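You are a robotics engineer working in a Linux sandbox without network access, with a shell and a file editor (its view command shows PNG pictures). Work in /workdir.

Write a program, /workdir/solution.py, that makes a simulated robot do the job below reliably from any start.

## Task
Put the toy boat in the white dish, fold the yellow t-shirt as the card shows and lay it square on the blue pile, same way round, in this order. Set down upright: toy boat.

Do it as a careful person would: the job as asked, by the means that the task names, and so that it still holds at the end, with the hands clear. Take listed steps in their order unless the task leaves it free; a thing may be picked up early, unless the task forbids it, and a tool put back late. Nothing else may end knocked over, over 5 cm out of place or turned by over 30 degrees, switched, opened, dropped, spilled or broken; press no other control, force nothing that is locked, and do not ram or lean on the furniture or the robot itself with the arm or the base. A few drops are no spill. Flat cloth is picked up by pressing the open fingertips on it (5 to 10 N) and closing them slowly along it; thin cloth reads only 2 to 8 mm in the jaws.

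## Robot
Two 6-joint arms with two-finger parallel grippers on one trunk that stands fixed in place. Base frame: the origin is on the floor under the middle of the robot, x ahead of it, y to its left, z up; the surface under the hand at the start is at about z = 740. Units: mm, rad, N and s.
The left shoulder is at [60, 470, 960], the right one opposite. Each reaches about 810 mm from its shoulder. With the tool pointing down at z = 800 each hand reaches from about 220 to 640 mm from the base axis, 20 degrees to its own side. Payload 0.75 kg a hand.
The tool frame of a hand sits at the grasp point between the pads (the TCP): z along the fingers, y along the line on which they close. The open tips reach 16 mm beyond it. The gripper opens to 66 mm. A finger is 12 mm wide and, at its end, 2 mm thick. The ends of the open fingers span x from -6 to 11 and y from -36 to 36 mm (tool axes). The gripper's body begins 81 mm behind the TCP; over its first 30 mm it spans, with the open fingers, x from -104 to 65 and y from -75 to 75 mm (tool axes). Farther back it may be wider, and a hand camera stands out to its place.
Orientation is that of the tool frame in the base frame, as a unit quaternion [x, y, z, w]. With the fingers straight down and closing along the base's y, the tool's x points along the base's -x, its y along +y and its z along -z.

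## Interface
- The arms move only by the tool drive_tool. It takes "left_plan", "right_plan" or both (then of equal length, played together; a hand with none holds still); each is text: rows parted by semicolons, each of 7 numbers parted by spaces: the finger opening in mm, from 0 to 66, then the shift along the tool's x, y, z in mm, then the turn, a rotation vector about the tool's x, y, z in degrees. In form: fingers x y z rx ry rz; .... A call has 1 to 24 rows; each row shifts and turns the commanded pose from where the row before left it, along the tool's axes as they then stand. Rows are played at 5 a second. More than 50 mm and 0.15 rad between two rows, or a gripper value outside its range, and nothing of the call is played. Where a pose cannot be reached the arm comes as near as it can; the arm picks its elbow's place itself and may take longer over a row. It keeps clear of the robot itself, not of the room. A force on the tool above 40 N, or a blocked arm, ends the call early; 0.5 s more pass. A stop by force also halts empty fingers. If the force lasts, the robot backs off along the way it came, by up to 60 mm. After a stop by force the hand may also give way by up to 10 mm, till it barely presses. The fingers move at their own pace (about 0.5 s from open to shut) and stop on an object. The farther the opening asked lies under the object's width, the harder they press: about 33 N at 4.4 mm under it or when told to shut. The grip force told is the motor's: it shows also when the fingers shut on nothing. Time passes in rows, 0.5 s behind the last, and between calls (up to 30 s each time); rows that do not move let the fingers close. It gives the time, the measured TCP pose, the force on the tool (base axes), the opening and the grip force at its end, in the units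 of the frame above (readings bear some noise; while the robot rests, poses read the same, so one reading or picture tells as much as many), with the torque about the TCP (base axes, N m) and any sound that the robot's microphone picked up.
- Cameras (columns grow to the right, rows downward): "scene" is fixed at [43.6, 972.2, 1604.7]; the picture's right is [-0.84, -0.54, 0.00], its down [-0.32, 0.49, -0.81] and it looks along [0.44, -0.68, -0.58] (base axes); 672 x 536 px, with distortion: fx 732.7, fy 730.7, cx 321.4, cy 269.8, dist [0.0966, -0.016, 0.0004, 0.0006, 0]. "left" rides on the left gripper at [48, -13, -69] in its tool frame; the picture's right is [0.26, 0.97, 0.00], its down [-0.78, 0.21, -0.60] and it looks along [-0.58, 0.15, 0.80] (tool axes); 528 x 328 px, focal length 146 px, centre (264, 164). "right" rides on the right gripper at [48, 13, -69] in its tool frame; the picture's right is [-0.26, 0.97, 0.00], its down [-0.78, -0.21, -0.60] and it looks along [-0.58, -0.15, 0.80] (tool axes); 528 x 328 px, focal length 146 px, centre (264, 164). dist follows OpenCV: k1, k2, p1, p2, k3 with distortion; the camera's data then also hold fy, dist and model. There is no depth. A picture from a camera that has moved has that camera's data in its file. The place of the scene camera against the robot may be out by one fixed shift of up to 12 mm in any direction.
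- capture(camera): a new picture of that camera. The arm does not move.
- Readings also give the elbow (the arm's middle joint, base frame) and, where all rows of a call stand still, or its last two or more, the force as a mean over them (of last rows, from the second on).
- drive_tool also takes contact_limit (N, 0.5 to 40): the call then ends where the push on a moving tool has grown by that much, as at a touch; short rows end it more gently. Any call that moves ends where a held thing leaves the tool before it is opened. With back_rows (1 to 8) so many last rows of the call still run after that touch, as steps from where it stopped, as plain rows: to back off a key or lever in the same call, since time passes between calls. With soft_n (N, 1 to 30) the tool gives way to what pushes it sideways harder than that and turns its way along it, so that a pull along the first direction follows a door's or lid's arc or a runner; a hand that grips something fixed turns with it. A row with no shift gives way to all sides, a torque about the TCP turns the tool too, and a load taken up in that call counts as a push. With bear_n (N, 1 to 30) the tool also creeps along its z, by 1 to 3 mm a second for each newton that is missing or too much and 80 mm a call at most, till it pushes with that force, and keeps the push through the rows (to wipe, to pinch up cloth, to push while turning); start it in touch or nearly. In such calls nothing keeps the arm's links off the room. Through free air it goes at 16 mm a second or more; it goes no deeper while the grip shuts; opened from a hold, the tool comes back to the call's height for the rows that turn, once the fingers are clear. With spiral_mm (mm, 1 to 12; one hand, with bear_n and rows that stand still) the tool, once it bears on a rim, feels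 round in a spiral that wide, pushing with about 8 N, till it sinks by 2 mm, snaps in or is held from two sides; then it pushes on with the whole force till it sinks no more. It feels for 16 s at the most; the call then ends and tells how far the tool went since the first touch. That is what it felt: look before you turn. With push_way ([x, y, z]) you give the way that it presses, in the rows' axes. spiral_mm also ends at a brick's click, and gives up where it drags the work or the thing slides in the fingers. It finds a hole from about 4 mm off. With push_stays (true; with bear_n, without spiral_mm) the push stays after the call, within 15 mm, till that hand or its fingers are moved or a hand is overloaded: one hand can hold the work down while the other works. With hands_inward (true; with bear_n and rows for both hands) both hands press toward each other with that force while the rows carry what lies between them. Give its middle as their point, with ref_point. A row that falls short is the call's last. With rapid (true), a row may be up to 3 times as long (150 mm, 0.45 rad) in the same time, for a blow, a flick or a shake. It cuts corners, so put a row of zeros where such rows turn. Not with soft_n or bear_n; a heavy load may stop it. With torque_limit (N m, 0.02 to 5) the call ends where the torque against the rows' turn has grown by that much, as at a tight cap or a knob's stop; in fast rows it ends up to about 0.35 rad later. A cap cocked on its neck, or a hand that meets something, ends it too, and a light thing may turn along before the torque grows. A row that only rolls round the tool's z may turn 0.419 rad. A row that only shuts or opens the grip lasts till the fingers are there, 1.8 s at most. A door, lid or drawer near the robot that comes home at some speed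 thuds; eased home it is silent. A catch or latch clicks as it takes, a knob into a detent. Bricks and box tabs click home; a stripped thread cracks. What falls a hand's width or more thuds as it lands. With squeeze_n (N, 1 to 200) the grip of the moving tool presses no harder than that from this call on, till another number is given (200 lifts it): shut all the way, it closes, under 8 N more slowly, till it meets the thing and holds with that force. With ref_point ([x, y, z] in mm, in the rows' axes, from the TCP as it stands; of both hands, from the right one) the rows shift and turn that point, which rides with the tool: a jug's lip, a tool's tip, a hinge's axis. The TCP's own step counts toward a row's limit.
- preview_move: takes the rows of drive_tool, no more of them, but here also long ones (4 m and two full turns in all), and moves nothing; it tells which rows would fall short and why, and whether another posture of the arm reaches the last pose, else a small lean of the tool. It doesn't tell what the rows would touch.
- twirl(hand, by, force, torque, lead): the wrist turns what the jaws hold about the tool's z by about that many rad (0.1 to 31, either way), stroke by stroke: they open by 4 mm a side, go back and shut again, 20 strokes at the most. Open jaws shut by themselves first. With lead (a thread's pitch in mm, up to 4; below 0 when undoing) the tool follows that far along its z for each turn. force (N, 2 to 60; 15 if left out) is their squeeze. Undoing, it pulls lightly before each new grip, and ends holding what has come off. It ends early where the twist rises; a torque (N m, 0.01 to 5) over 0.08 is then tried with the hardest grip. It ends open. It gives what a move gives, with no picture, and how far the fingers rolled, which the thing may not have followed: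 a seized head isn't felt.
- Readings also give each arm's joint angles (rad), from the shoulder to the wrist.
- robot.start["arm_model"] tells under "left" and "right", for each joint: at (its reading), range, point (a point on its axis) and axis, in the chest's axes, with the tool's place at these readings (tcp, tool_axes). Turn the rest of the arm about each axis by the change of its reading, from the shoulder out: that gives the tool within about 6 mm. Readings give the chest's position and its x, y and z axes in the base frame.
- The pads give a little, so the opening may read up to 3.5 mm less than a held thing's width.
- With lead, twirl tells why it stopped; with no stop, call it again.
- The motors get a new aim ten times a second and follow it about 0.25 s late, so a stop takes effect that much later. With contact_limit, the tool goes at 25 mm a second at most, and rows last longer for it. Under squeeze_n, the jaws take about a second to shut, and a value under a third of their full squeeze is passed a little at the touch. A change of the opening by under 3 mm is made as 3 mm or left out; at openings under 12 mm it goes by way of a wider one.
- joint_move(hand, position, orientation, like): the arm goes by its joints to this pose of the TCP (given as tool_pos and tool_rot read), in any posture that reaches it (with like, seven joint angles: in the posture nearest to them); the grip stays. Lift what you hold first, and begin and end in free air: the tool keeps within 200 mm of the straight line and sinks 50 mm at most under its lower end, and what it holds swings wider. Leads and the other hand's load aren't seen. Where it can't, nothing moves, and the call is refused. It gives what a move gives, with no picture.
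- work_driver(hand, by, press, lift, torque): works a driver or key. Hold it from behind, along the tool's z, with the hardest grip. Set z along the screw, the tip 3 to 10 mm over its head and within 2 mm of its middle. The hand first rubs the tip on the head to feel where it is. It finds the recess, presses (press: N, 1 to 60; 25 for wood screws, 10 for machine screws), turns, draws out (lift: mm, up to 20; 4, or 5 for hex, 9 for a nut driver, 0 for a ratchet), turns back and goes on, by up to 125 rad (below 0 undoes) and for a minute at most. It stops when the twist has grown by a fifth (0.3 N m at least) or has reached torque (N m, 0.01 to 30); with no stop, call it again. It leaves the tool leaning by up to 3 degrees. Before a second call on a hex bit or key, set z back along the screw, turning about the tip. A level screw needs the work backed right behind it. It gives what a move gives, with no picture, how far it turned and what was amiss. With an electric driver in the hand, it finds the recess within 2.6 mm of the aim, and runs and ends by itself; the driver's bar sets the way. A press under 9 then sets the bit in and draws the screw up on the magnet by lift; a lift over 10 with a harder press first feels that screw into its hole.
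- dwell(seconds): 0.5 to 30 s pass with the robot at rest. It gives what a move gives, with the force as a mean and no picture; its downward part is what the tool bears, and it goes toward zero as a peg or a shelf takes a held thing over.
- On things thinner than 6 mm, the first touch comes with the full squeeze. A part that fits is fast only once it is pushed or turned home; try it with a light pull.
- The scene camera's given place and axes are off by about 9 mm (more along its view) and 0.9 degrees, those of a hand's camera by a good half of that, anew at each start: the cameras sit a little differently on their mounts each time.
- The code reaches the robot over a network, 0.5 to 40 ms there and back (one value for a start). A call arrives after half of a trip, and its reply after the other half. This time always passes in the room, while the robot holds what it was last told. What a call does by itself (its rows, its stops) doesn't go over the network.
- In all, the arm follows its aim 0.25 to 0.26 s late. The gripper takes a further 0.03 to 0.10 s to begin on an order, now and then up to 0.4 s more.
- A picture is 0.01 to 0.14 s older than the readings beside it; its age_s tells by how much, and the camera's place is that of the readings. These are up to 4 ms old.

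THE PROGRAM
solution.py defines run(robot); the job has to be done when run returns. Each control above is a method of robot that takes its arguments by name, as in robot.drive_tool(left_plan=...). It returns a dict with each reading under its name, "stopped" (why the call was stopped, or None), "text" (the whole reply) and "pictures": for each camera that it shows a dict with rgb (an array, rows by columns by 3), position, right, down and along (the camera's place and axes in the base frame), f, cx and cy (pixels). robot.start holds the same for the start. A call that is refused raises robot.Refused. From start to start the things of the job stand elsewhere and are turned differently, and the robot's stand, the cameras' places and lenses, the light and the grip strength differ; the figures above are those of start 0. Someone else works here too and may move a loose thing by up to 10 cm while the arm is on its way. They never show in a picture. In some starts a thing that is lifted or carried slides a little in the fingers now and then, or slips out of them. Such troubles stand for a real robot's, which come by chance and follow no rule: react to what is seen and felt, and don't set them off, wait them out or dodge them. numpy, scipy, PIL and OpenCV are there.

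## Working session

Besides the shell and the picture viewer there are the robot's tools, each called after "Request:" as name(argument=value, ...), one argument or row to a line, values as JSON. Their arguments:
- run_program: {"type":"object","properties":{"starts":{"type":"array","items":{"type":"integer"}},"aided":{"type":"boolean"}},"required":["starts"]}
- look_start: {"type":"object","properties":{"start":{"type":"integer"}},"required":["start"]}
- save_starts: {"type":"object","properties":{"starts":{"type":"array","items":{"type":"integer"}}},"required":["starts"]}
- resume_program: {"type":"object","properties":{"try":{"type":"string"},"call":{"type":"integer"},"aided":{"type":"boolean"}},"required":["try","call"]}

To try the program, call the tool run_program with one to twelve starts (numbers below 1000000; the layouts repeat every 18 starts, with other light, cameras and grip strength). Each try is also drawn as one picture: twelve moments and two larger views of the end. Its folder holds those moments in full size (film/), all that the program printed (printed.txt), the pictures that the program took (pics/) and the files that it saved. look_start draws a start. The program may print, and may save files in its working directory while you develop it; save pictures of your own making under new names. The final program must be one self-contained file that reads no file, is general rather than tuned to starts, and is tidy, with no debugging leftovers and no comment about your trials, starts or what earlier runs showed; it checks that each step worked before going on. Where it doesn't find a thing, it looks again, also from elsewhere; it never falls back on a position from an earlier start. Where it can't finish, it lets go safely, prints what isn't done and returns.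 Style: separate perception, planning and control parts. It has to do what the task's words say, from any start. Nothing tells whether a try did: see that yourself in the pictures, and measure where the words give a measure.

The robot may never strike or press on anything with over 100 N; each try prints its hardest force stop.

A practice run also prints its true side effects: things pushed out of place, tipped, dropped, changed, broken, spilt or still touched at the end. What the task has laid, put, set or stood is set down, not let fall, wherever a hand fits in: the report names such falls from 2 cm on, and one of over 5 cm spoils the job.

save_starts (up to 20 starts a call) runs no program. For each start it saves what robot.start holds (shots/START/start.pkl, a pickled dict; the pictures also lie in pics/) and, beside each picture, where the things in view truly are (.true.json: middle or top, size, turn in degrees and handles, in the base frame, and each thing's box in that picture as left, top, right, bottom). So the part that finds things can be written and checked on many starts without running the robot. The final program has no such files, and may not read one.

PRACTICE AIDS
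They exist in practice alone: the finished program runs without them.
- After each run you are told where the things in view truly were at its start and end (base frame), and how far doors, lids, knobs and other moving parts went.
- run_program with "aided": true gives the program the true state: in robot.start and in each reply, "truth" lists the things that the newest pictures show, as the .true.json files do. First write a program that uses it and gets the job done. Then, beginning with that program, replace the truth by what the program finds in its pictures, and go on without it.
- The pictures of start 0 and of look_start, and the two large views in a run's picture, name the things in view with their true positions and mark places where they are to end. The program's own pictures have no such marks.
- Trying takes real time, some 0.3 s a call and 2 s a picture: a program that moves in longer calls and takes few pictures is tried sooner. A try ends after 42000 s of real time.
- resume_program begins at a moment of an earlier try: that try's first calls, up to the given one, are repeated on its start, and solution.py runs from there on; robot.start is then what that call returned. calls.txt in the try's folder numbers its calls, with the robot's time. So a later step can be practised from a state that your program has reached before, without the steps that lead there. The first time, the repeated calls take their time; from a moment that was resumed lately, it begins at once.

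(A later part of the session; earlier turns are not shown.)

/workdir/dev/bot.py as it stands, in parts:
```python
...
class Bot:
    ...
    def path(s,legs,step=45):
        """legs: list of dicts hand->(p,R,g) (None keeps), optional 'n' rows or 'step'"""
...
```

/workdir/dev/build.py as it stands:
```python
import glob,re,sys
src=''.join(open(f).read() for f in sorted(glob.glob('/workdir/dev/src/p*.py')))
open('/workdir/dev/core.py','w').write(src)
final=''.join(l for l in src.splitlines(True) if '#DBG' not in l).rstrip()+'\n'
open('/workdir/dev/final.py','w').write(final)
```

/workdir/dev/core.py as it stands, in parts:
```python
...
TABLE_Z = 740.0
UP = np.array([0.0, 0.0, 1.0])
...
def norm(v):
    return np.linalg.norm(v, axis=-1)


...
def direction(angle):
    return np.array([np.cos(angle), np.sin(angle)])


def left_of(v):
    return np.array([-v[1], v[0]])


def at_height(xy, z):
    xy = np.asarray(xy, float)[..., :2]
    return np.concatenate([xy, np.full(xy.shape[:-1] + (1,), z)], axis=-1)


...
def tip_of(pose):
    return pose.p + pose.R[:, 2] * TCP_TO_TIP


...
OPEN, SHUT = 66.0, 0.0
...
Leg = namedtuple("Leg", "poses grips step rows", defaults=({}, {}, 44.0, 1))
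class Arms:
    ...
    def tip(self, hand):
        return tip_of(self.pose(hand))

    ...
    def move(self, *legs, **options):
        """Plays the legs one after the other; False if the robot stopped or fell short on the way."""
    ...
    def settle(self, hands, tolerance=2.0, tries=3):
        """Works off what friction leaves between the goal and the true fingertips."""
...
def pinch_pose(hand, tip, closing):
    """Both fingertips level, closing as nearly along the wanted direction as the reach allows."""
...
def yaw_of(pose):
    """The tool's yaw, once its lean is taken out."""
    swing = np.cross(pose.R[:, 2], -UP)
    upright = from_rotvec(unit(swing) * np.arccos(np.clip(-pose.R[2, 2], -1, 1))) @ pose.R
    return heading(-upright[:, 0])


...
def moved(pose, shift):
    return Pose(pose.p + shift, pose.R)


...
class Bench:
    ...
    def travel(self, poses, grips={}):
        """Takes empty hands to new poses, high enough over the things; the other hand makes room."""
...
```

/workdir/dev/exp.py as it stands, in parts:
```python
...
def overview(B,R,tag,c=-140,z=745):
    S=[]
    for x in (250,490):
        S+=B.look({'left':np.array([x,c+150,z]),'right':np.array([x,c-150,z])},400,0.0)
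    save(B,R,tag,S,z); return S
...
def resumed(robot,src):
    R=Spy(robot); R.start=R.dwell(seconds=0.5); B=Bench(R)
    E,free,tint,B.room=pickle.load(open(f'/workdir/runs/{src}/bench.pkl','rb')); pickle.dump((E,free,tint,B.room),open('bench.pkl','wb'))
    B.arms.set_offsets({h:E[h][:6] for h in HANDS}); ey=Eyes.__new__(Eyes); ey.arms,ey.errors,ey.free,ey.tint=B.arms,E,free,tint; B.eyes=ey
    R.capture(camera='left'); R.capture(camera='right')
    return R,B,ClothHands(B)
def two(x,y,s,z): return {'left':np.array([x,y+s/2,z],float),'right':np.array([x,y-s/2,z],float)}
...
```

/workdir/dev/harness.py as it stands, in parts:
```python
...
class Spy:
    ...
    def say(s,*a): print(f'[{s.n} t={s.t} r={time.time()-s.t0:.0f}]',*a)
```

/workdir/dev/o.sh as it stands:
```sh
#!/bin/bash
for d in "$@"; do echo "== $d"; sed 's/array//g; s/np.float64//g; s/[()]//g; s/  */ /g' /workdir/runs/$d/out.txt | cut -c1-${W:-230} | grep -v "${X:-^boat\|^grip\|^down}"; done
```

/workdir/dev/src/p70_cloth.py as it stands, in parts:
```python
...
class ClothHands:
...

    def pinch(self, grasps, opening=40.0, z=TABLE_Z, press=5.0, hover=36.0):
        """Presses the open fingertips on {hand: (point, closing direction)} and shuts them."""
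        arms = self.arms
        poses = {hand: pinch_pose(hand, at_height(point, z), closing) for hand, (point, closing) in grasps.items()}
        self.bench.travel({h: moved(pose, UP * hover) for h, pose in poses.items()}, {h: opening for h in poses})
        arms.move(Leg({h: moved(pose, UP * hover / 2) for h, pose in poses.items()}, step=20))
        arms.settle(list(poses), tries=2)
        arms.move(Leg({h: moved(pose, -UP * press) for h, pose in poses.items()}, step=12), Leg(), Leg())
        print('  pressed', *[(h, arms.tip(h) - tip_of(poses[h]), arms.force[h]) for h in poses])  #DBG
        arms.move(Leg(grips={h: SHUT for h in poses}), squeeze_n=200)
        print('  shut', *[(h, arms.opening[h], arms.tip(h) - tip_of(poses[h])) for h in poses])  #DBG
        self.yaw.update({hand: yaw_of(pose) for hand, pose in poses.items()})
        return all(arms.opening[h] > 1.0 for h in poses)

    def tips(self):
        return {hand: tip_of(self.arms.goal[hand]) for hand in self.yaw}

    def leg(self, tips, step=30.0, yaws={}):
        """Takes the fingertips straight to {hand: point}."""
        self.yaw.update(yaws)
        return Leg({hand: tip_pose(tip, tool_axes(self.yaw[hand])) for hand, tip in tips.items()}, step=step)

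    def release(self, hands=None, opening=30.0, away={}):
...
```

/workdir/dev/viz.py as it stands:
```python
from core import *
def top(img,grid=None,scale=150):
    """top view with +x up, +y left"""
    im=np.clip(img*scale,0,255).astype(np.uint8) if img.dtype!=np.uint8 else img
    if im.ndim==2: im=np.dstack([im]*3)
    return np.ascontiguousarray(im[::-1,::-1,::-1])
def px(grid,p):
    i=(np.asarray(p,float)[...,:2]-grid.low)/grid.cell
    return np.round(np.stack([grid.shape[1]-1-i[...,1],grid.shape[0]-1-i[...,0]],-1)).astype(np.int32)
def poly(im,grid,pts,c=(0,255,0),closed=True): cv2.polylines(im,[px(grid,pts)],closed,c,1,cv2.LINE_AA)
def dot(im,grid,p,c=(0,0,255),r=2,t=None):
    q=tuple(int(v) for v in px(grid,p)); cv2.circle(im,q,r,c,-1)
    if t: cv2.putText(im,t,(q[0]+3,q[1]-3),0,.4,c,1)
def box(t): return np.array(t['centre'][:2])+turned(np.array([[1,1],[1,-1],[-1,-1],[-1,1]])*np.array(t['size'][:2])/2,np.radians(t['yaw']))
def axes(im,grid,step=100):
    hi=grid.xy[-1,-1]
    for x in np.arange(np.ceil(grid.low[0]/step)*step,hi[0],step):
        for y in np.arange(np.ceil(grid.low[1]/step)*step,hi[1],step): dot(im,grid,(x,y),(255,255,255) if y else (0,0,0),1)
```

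View /tmp/m.png

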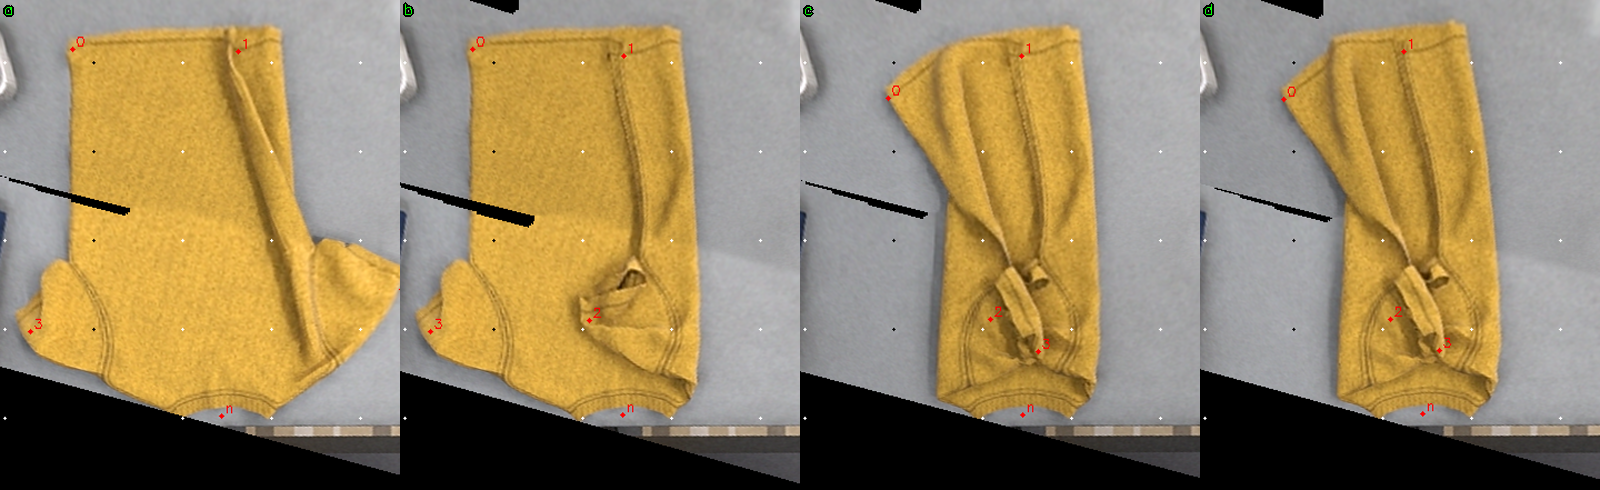

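```bash
cd /workdir; python3 - <<'E'
s=open('dev/src/p70_cloth.py').read()
i=s.index('    def pinch('); j=s.index('    def tips(')
s=s[:i]+'''    def pinch(self, grasps, opening=30.0, z=TABLE_Z, hover=36.0, press=7.0):
        """Presses the open fingertips on {hand: (point, closing direction)} and shuts them."""
        arms = self.arms
        poses = {hand: pinch_pose(hand, at_height(point, z), closing) for hand, (point, closing) in grasps.items()}
        self.bench.travel({h: moved(pose, UP * hover) for h, pose in poses.items()}, {h: opening for h in poses})
        arms.move(Leg({h: moved(pose, UP * 14) for h, pose in poses.items()}, step=14))
        arms.settle(list(poses), tries=1)
        print('  hover', arms.time, *[(h, arms.tip(h) - tip_of(poses[h]), arms.force[h]) for h in poses])  #DBG
        arms.move(Leg({h: moved(pose, -UP * 2) for h, pose in poses.items()}, step=9))
        arms.move(Leg(grips={h: opening for h in poses}, rows=4), bear_n=press)
        print('  pressed', arms.time, *[(h, arms.tip(h) - tip_of(poses[h]), arms.force[h]) for h in poses], arms.robot.last['text'].split('chest axes')[1][50:])  #DBG
        arms.move(Leg(grips={h: SHUT for h in poses}), squeeze_n=200)
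        print('  shut', arms.time, *[(h, arms.opening[h], arms.tip(h) - tip_of(poses[h])) for h in poses])  #DBG
        self.yaw.update({hand: yaw_of(pose) for hand, pose in poses.items()})
        arms.adrift.update(poses)
        return all(arms.opening[h] > 1.0 for h in poses)

'''+s[j:]
open('dev/src/p70_cloth.py','w').write(s)
E
python3 dev/build.py
cat > solution.py <<'E'
import sys; sys.path.insert(0,'/workdir/dev')
from exp import *
def run(robot):
    R,B,C=resumed(robot,'006_start6'); A=B.arms; Y=np.pi/2; V=lambda *a: np.array(a,float)
    try:
        C.pinch({'left':(V(607,20),np.radians(45)),'right':(V(620,-262),np.radians(-45))})
        t=C.tips(); s=norm(t['left']-t['right'])+6; th=np.radians(18); a=direction(th); l=left_of(a); hem=V(620,-152)
        def T(u,z): return {'left':at_height(hem+a*u+l*s/2,z),'right':at_height(hem+a*u-l*s/2,z)}
        A.move(C.leg(two(580,-125,s,800),25),C.leg(T(-260,1100),40,{'left':-0.6,'right':0.6}),C.leg(T(-400,1205),36),C.leg(T(-425,1190),12))
        R.say('hang',A.tip('left'),A.tip('right'))
        A.move(C.leg(T(-420,1170),20),C.leg(T(-50,780),36),C.leg(T(-14,747),20))
        R.say('laid',A.tip('left'),A.tip('right'))
        C.release(opening=24,away={'left':at_height(a*8+l*8,0),'right':at_height(a*8-l*8,0)})
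        overview(B,R,'lay',-170)
    except Exception: traceback.print_exc(file=sys.stdout)
E
```

```text
(no output)
```

Request:
resume_program(
  try="007_start6",
  call=106,
  aided=true,
)

```text
start 6: the program ran to its end; ended at 174 s after 26 calls; force stops 0; side effects: none; picture: runs/010_start6/film.png
truly, at the start (base frame, mm): toy boat middle [507.0, -210.0, 757.0], turned 146.0 degrees; white dish top [580.0, 152.0, 745.0], turned -73.0 degrees; yellow t-shirt middle [397.0, -60.0, 768.0], its own corners (two of the hem, then the upper outer ends) [[341.0, -26.0, 742.0], [346.0, -118.0, 742.0], [369.0, -152.0, 741.0], [376.0, 31.0, 741.0]], the middle of its top edge [489.0, -105.0, 742.0], 20% lying open; folded blue t-shirt middle [350.0, 206.0, 771.0], turned -94.0 degrees; folded blue t-shirt middle [348.0, 194.0, 750.0], turned -96.0 degrees
truly, at the end (base frame, mm): toy boat middle [582.0, 150.0, 762.0], turned 150.0 degrees; white dish top [580.0, 152.0, 745.0], turned -73.0 degrees; yellow t-shirt middle [408.0, -224.0, 745.0], its own corners (two of the hem, then the upper outer ends) [[564.0, -6.0, 742.0], [654.0, -301.0, 742.0], [356.0, -416.0, 741.0], [269.0, -89.0, 741.0]], the middle of its top edge [222.0, -285.0, 742.0], 92% lying open; folded blue t-shirt middle [350.0, 206.0, 771.0], turned -94.0 degrees; folded blue t-shirt middle [348.0, 194.0, 750.0], turned -96.0 degrees; white dish middle [580.0, 152.0, 751.0], turned -73.0 degrees
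```

```bash
cd /workdir; W=330 dev/o.sh 010_start6; tail -1 runs/010_start6/calls.txt; grep joint_move runs/010_start6/calls.txt -B1 | tail -6
```

```text
== 010_start6
 hover 150.0 'left', [-2.8, 0.2, 7.6], [-10.5, 8. , 5.2] 'right', [-3.9, -0.7, 6.7], [-12.5, -4.5, 1.8]
 pressed 152.2 'left', [ 4.4, -4.3, 7.4], [-11.6, 8.5, 11.6] 'right', [2.4, 1.7, 1.4], [-11.5, -3. , 10.1] 04, 0.0001, 1.0]]
 shut 154.0 'left', 2.8, [ 3.6, -5.8, 7.4] 'right', 3.0, [1.8, 4.1, 1.4]
[14 t=159.0 r=134] hang [ 177.3 -150.2 1179.7] [ 261.2 -417.6 1189.2]
[15 t=163.6 r=176] laid [557. -26.3 747.2] [ 648.3 -292.8 742.4]
[26 t=173.6 r=207] lay {'centre': [408.0, -224.0, 745.0], 'top_z': 768.0, 'own_corners': [[564.0, -6.0, 742.0], [654.0, -301.0, 742.0], [356.0, -416.0, 741.0], [269.0, -89.0, 741.0]], 'lies_open': 0.92, 'neck': [222.0, -285.0, 742.0]}
132 173.6 s capture
113 146.0 s joint_move
--
123 167.0 s drive_tool
124 167.7 s joint_move
125 168.6 s drive_tool
126 169.4 s joint_move
```

View /workdir/runs/010_start6/m_lay.png

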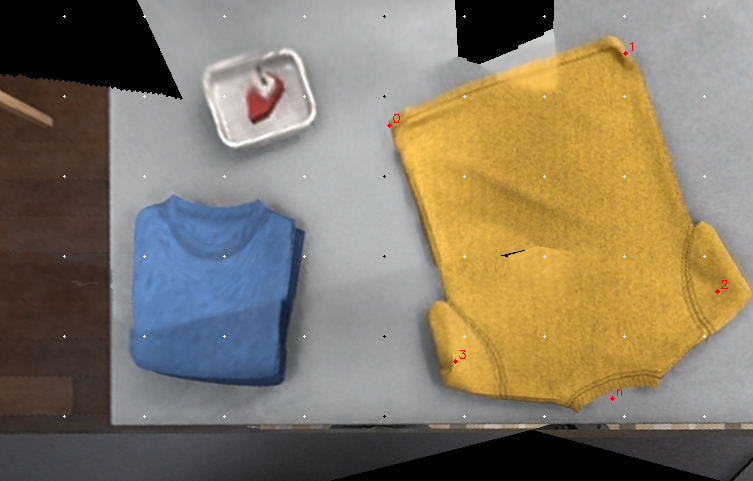

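```bash
cd /workdir; ls; ls dev dev/src runs; wc -l dev/src/*.py dev/*.py; cat dev/src/p00_head.py dev/src/p10_kin.py dev/src/p20_control.py
```

```text
dev
pics
runs
shots
solution.py
start0
dev:
__pycache__
bot.py
build.py
core.py
exp.py
final.py
fitm.py
fric.py
fric2.py
harness.py
kin.py
mont.py
o.sh
sfm.py
src
t1.py
t2.py
t3.py
tcal.py
tmos.py
viz.py

dev/src:
p00_head.py
p10_kin.py
p20_control.py
p30_calib.py
p40_see.py
p45_find.py
p50_plan.py
p60_job.py
p70_cloth.py

runs:
002_start0
003_start0
003_start1
003_start2
003_start3
004_start1
004_start13
004_start2
004_start3
005_start0
005_start1
005_start10
005_start11
005_start2
005_start3
005_start4
005_start5
005_start6
005_start7
005_start8
005_start9
006_start0
006_start1
006_start12
006_start13
006_start14
006_start15
006_start16
006_start17
006_start2
006_start3
006_start5
006_start6
007_start6
008_start6
009_start6
010_start6
    28 dev/src/p00_head.py
   156 dev/src/p10_kin.py
   144 dev/src/p20_control.py
   118 dev/src/p30_calib.py
   119 dev/src/p40_see.py
   156 dev/src/p45_find.py
   143 dev/src/p50_plan.py
   134 dev/src/p60_job.py
    45 dev/src/p70_cloth.py
    76 dev/bot.py
     5 dev/build.py
  1043 dev/core.py
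    49 dev/exp.py
  1032 dev/final.py
    35 dev/fitm.py
    29 dev/fric.py
    21 dev/fric2.py
    27 dev/harness.py
    53 dev/kin.py
    17 dev/mont.py
    92 dev/sfm.py
    15 dev/t1.py
    19 dev/t2.py
    11 dev/t3.py
    18 dev/tcal.py
    15 dev/tmos.py
    18 dev/viz.py
  3618 total
"""Put the toy boat in the dish, then fold the yellow t-shirt and lay it on the blue pile.

Parts: geometry and kinematics, control, perception, planning, and the job's steps.
Lengths are in mm, angles in rad, positions in the robot's base frame.
"""
import itertools
from collections import namedtuple

import cv2
import numpy as np
from scipy import ndimage
from scipy.optimize import least_squares
from scipy.spatial import cKDTree
from scipy.spatial.transform import Rotation

HANDS = ("left", "right")
TABLE_Z = 740.0
UP = np.array([0.0, 0.0, 1.0])


class Trouble(Exception):
    """A step of the job could not be done."""


class OutOfReach(Trouble):
    """A planned move leads where an arm cannot go."""


# ======================================================================================
# Geometry and kinematics
# ======================================================================================

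SHOULDER = {"left": np.array([60.0, 470.0, 960.0]), "right": np.array([60.0, -470.0, 960.0])}
MIRROR = {"left": -1.0, "right": 1.0}
UPPER_ARM = np.array([60.0, 0.0, 300.0])
UPPER_ARM_LOWEST = 1.385
FOREARM = 300.0
WRIST_TO_TCP = 199.7
TCP_TO_TIP = 16.0
JOINT_LOW = np.array([-3.05, -1.81, 0.2, -3.05, -1.83, -3.05])
JOINT_HIGH = np.array([3.05, 1.22, 3.10, 3.05, 2.19, 3.05])

Pose = namedtuple("Pose", "p R")


def other(hand):
    return "left" if hand == "right" else "right"


def norm(v):
    return np.linalg.norm(v, axis=-1)


def unit(v):
    v = np.asarray(v, float)
    return v / np.maximum(norm(v), 1e-9)[..., None]


def wrap(angle):
    return (angle + np.pi) % (2 * np.pi) - np.pi


def heading(v):
    return np.arctan2(v[1], v[0])


def direction(angle):
    return np.array([np.cos(angle), np.sin(angle)])


def left_of(v):
    return np.array([-v[1], v[0]])


def at_height(xy, z):
    xy = np.asarray(xy, float)[..., :2]
    return np.concatenate([xy, np.full(xy.shape[:-1] + (1,), z)], axis=-1)


def rot_y(angle):
    c, s = np.cos(angle), np.sin(angle)
    return np.array([[c, 0, s], [0, 1, 0], [-s, 0, c]])


def rot_z(angle):
    c, s = np.cos(angle), np.sin(angle)
    return np.array([[c, -s, 0], [s, c, 0], [0, 0, 1]])


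def turned(points, angle):
    return np.asarray(points, float) @ rot_z(angle)[:2, :2].T


def from_rotvec(vector):
    return Rotation.from_rotvec(vector).as_matrix()


def to_rotvec(matrix):
    return Rotation.from_matrix(matrix).as_rotvec()


def blend(a, b, t):
    return Pose(a.p + (b.p - a.p) * t, a.R @ from_rotvec(to_rotvec(a.R.T @ b.R) * t))


def tool_axes(yaw, lean=0.0, toward=None):
    """Fingers down and closing across `yaw`, then leaned to point toward an azimuth."""
    toward = yaw if toward is None else toward
    axis = np.array([np.sin(toward), -np.cos(toward), 0.0])
    return from_rotvec(axis * lean) @ rot_z(yaw) @ np.diag([-1.0, 1.0, -1.0])


def tip_pose(tip, axes):
    """The tool pose that has the middle between the fingertips at `tip`."""
    return Pose(np.asarray(tip, float) - axes[:, 2] * TCP_TO_TIP, axes)


def tip_of(pose):
    return pose.p + pose.R[:, 2] * TCP_TO_TIP


def forward(hand, q):
    sign = MIRROR[hand]
    upper = rot_z(sign * q[0]) @ rot_y(q[1])
    fore = upper @ rot_y(q[2])
    axes = fore @ rot_z(sign * q[3]) @ rot_y(q[4]) @ rot_z(sign * q[5])
    wrist = SHOULDER[hand] + upper @ UPPER_ARM + fore[:, 2] * FOREARM
    return Pose(wrist + axes[:, 2] * WRIST_TO_TCP, axes)


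def inverse(hand, pose):
    """Joint angles with the elbow up and the wrist bent down; None when out of reach."""
    sign, upper = MIRROR[hand], norm(UPPER_ARM)
    crank = np.arctan2(UPPER_ARM[0], UPPER_ARM[2])
    wrist = pose.p - pose.R[:, 2] * WRIST_TO_TCP - SHOULDER[hand]
    span = norm(wrist)
    if not 60 < span < upper + FOREARM:
        return None
    swing = heading(wrist)
    rise = np.arccos((upper ** 2 + span ** 2 - FOREARM ** 2) / (2 * upper * span))
    shoulder = np.arctan2(norm(wrist[:2]), wrist[2]) - rise - crank
    elbow = np.arccos((span ** 2 - upper ** 2 - FOREARM ** 2) / (2 * upper * FOREARM)) + crank
    rest = (rot_z(swing) @ rot_y(shoulder + elbow)).T @ pose.R
    return np.array([sign * swing, shoulder, elbow, sign * np.arctan2(rest[1, 2], rest[0, 2]),
                     np.arccos(np.clip(rest[2, 2], -1, 1)), sign * np.arctan2(rest[2, 1], -rest[2, 0])])


def within_span(hand, pose):
    """Whether shoulder and elbow bring the wrist to this pose with a margin."""
    wrist = pose.p - pose.R[:, 2] * WRIST_TO_TCP - SHOULDER[hand]
    lowest_elbow = np.array([np.sin(UPPER_ARM_LOWEST), np.cos(UPPER_ARM_LOWEST)]) * norm(UPPER_ARM)
    in_plane = np.array([norm(wrist[:2]), wrist[2]])
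    return norm(wrist) < 572 and (in_plane[1] > lowest_elbow[1] or norm(in_plane - lowest_elbow) < FOREARM)


def reachable(hand, pose):
    """Whether the arm takes this pose inside its limits and away from singular postures."""
    q = inverse(hand, pose)
    return bool(q is not None and within_span(hand, pose) and np.all(q > JOINT_LOW + 0.1)
                and np.all(q < JOINT_HIGH - 0.02) and 0.3 < q[4] < 2.07 and abs(q[3]) < 1.9 and abs(q[5]) < 2.9)


def azimuth(hand, point):
    return heading(np.asarray(point)[:2] - SHOULDER[hand][:2])


def leaned(hand, pose, angle):
    """The pose turned about its fingertips, so that it points farther away from the shoulder."""
    out = direction(azimuth(hand, tip_of(pose)))
    return tip_pose(tip_of(pose), from_rotvec(np.array([out[1], -out[0], 0.0]) * angle) @ pose.R)


def made_reachable(hand, pose):
    """The pose with as little lean added or taken away as lets the arm reach it; None if none does."""
    if reachable(hand, pose):
        return pose
    straight_wrist = within_span(hand, pose) and inverse(hand, pose)[4] < 1.2
    for sign in (-1, 1) if straight_wrist else (1, -1):
        for angle in np.arange(0.02, 1.7, 0.02):
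            if reachable(hand, leaned(hand, pose, sign * angle)):
                return leaned(hand, pose, sign * angle)
    return None


# ======================================================================================
# Control
# ======================================================================================

OPEN, SHUT = 66.0, 0.0
ROWS_PER_CALL = 24
ROW_SHIFT, ROW_TURN = 46.0, 0.135

Leg = namedtuple("Leg", "poses grips step rows", defaults=({}, {}, 44.0, 1))


class Arms:
    """Moves both hands to true poses.

    The robot takes steps relative to its last command, so that command is tracked here.
    `offset` holds the calibrated errors of the joint readings, `push` what is added to
    the commanded joints to overcome their friction. After a stop a hand is `adrift`: its
    command is known only roughly until it is anchored again.
    """

    def __init__(self, robot):
        self.robot = robot
        self.offset = {hand: np.zeros(6) for hand in HANDS}
        self.push = {hand: np.zeros(6) for hand in HANDS}
        self.grip = {hand: OPEN for hand in HANDS}
        self.read, self.opening, self.force = {}, {}, {}
        self.adrift = set(HANDS)
        self._note(robot.start)
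        self.command = dict(self.read)
        self.goal = dict(self.read)

    def _note(self, reply):
        self.time = reply["time_s"]
        for hand in HANDS:
            axes = Rotation.from_quat(reply[hand + "_tool_rot"]).as_matrix()
            self.read[hand] = Pose(np.array(reply[hand + "_tool_pos"], float), axes)
            self.opening[hand] = reply[hand + "_opening"]
            self.force[hand] = np.array(reply[hand + "_wrist_force"], float)

    def _shifted(self, hand, pose, change):
        q = inverse(hand, pose)
        return pose if q is None else forward(hand, q + change)

    def pose(self, hand):
        """Where the tool truly is."""
        return self._shifted(hand, self.read[hand], self.offset[hand])

    def tip(self, hand):
        return tip_of(self.pose(hand))

    def set_offsets(self, offset):
        self.offset = offset
        self.goal = {hand: self._shifted(hand, self.command[hand], offset[hand] - self.push[hand])
                     for hand in HANDS}

    def _row(self, hand, pose, grip):
        last = self.command[hand]
        aim = self._shifted(hand, pose, self.push[hand] - self.offset[hand])
        shift = np.round(last.R.T @ (aim.p - last.p), 2)
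        turn = np.round(np.degrees(to_rotvec(last.R.T @ aim.R)), 3)
        self.command[hand] = Pose(last.p + last.R @ shift, last.R @ from_rotvec(np.radians(turn)))
        return "%.1f %.2f %.2f %.2f %.3f %.3f %.3f" % (grip, *shift, *turn)

    @staticmethod
    def _count_rows(starts, ends, step, turn):
        return int(np.ceil(max([max(norm(ends[h].p - starts[h].p) / step,
                                    norm(to_rotvec(starts[h].R.T @ ends[h].R)) / turn) for h in ends] + [1])))

    @staticmethod
    def _in_reach(poses):
        fixed = {hand: made_reachable(hand, pose) for hand, pose in poses.items()}
        if any(pose is None for pose in fixed.values()):
            print('UNREACHABLE', {h: (tip_of(p), p.R[:, 2]) for h, p in poses.items() if fixed[h] is None})  #DBG
            raise OutOfReach("a move would leave the arms' reach")
        return fixed

    def _interpolate(self, legs, rapid):
        """One (poses, grips) pair for each row; every pose is one that the arm can reach."""
        rows, poses, grips = [], dict(self.goal), dict(self.grip)
        most_shift, most_turn = np.array([ROW_SHIFT, ROW_TURN]) * (3 if rapid else 1)
        for leg in legs:
            starts, ends, grips = dict(poses), self._in_reach(leg.poses), {**grips, **leg.grips}
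            count = max(leg.rows, self._count_rows(starts, ends, leg.step, 0.9 * most_turn))
            for t in np.arange(1, count + 1) / count:
                stop = self._in_reach({hand: blend(starts[hand], ends[hand], t) for hand in ends})
                pieces = self._count_rows(poses, stop, most_shift, most_turn)
                rows += [({**poses, **{hand: blend(poses[hand], stop[hand], part) for hand in stop}}, grips)
                         for part in np.arange(1, pieces + 1) / pieces]
                poses = rows[-1][0]
        return rows

    def move(self, *legs, **options):
        """Plays the legs one after the other; False if the robot stopped or fell short on the way."""
        hands = [h for h in HANDS if any(h in leg.poses or h in leg.grips for leg in legs)]
        if any(leg.step > ROW_SHIFT for leg in legs):
            options["rapid"] = True
        rows = self._interpolate(legs, "rapid" in options)
        for first in range(0, len(rows), ROWS_PER_CALL):
            part = rows[first:first + ROWS_PER_CALL]
            plans = {hand + "_plan": ";".join(self._row(hand, poses[hand], grips[hand]) for poses, grips in part)
                     for hand in hands}
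            reply = self.robot.drive_tool(**plans, **options)
            self._note(reply)
            self.goal, self.grip = part[-1]
            if reply["stopped"] or "out of reach" in reply["text"]:
                print('TEXT', reply["text"][650:1100])  #DBG
                for hand in hands:
                    self._restart_from_reading(hand)
                return False
        return True

    def _restart_from_reading(self, hand):
        self.adrift.add(hand)
        self.command[hand] = self.read[hand]
        self.goal[hand] = self.pose(hand)
        self.push[hand] = np.zeros(6)

    def go(self, poses, step=44.0):
        """A straight move that ends at rest."""
        return self.move(Leg(poses, step=step), Leg())

    def anchor(self, hand, pose):
        """A move in free air to an absolute pose, which makes the tracked command exact."""
        aim = self._shifted(hand, pose, -self.offset[hand])
        self._note(self.robot.joint_move(hand=hand, position=aim.p.tolist(),
                                         orientation=Rotation.from_matrix(aim.R).as_quat().tolist()))
        self.command[hand], self.goal[hand], self.push[hand] = aim, pose, np.zeros(6)
        self.adrift.discard(hand)

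    def settle(self, hands, tolerance=2.0, tries=3):
        """Works off what friction leaves between the goal and the true fingertips."""
        for _ in range(tries):
            off = [h for h in hands if norm(self.tip(h) - tip_of(self.goal[h])) > tolerance]
            if not off:
                return
            for hand in off:
                error = inverse(hand, self.goal[hand]) - inverse(hand, self.pose(hand))
                self.push[hand] = np.clip(self.push[hand] + error, -0.035, 0.035)
            self.move(Leg({hand: self.goal[hand] for hand in off}))

    def capture(self, hand):
        return Shot(hand, self.robot.capture(camera=hand)["pictures"][hand], self.read[hand], self.opening[hand])
```

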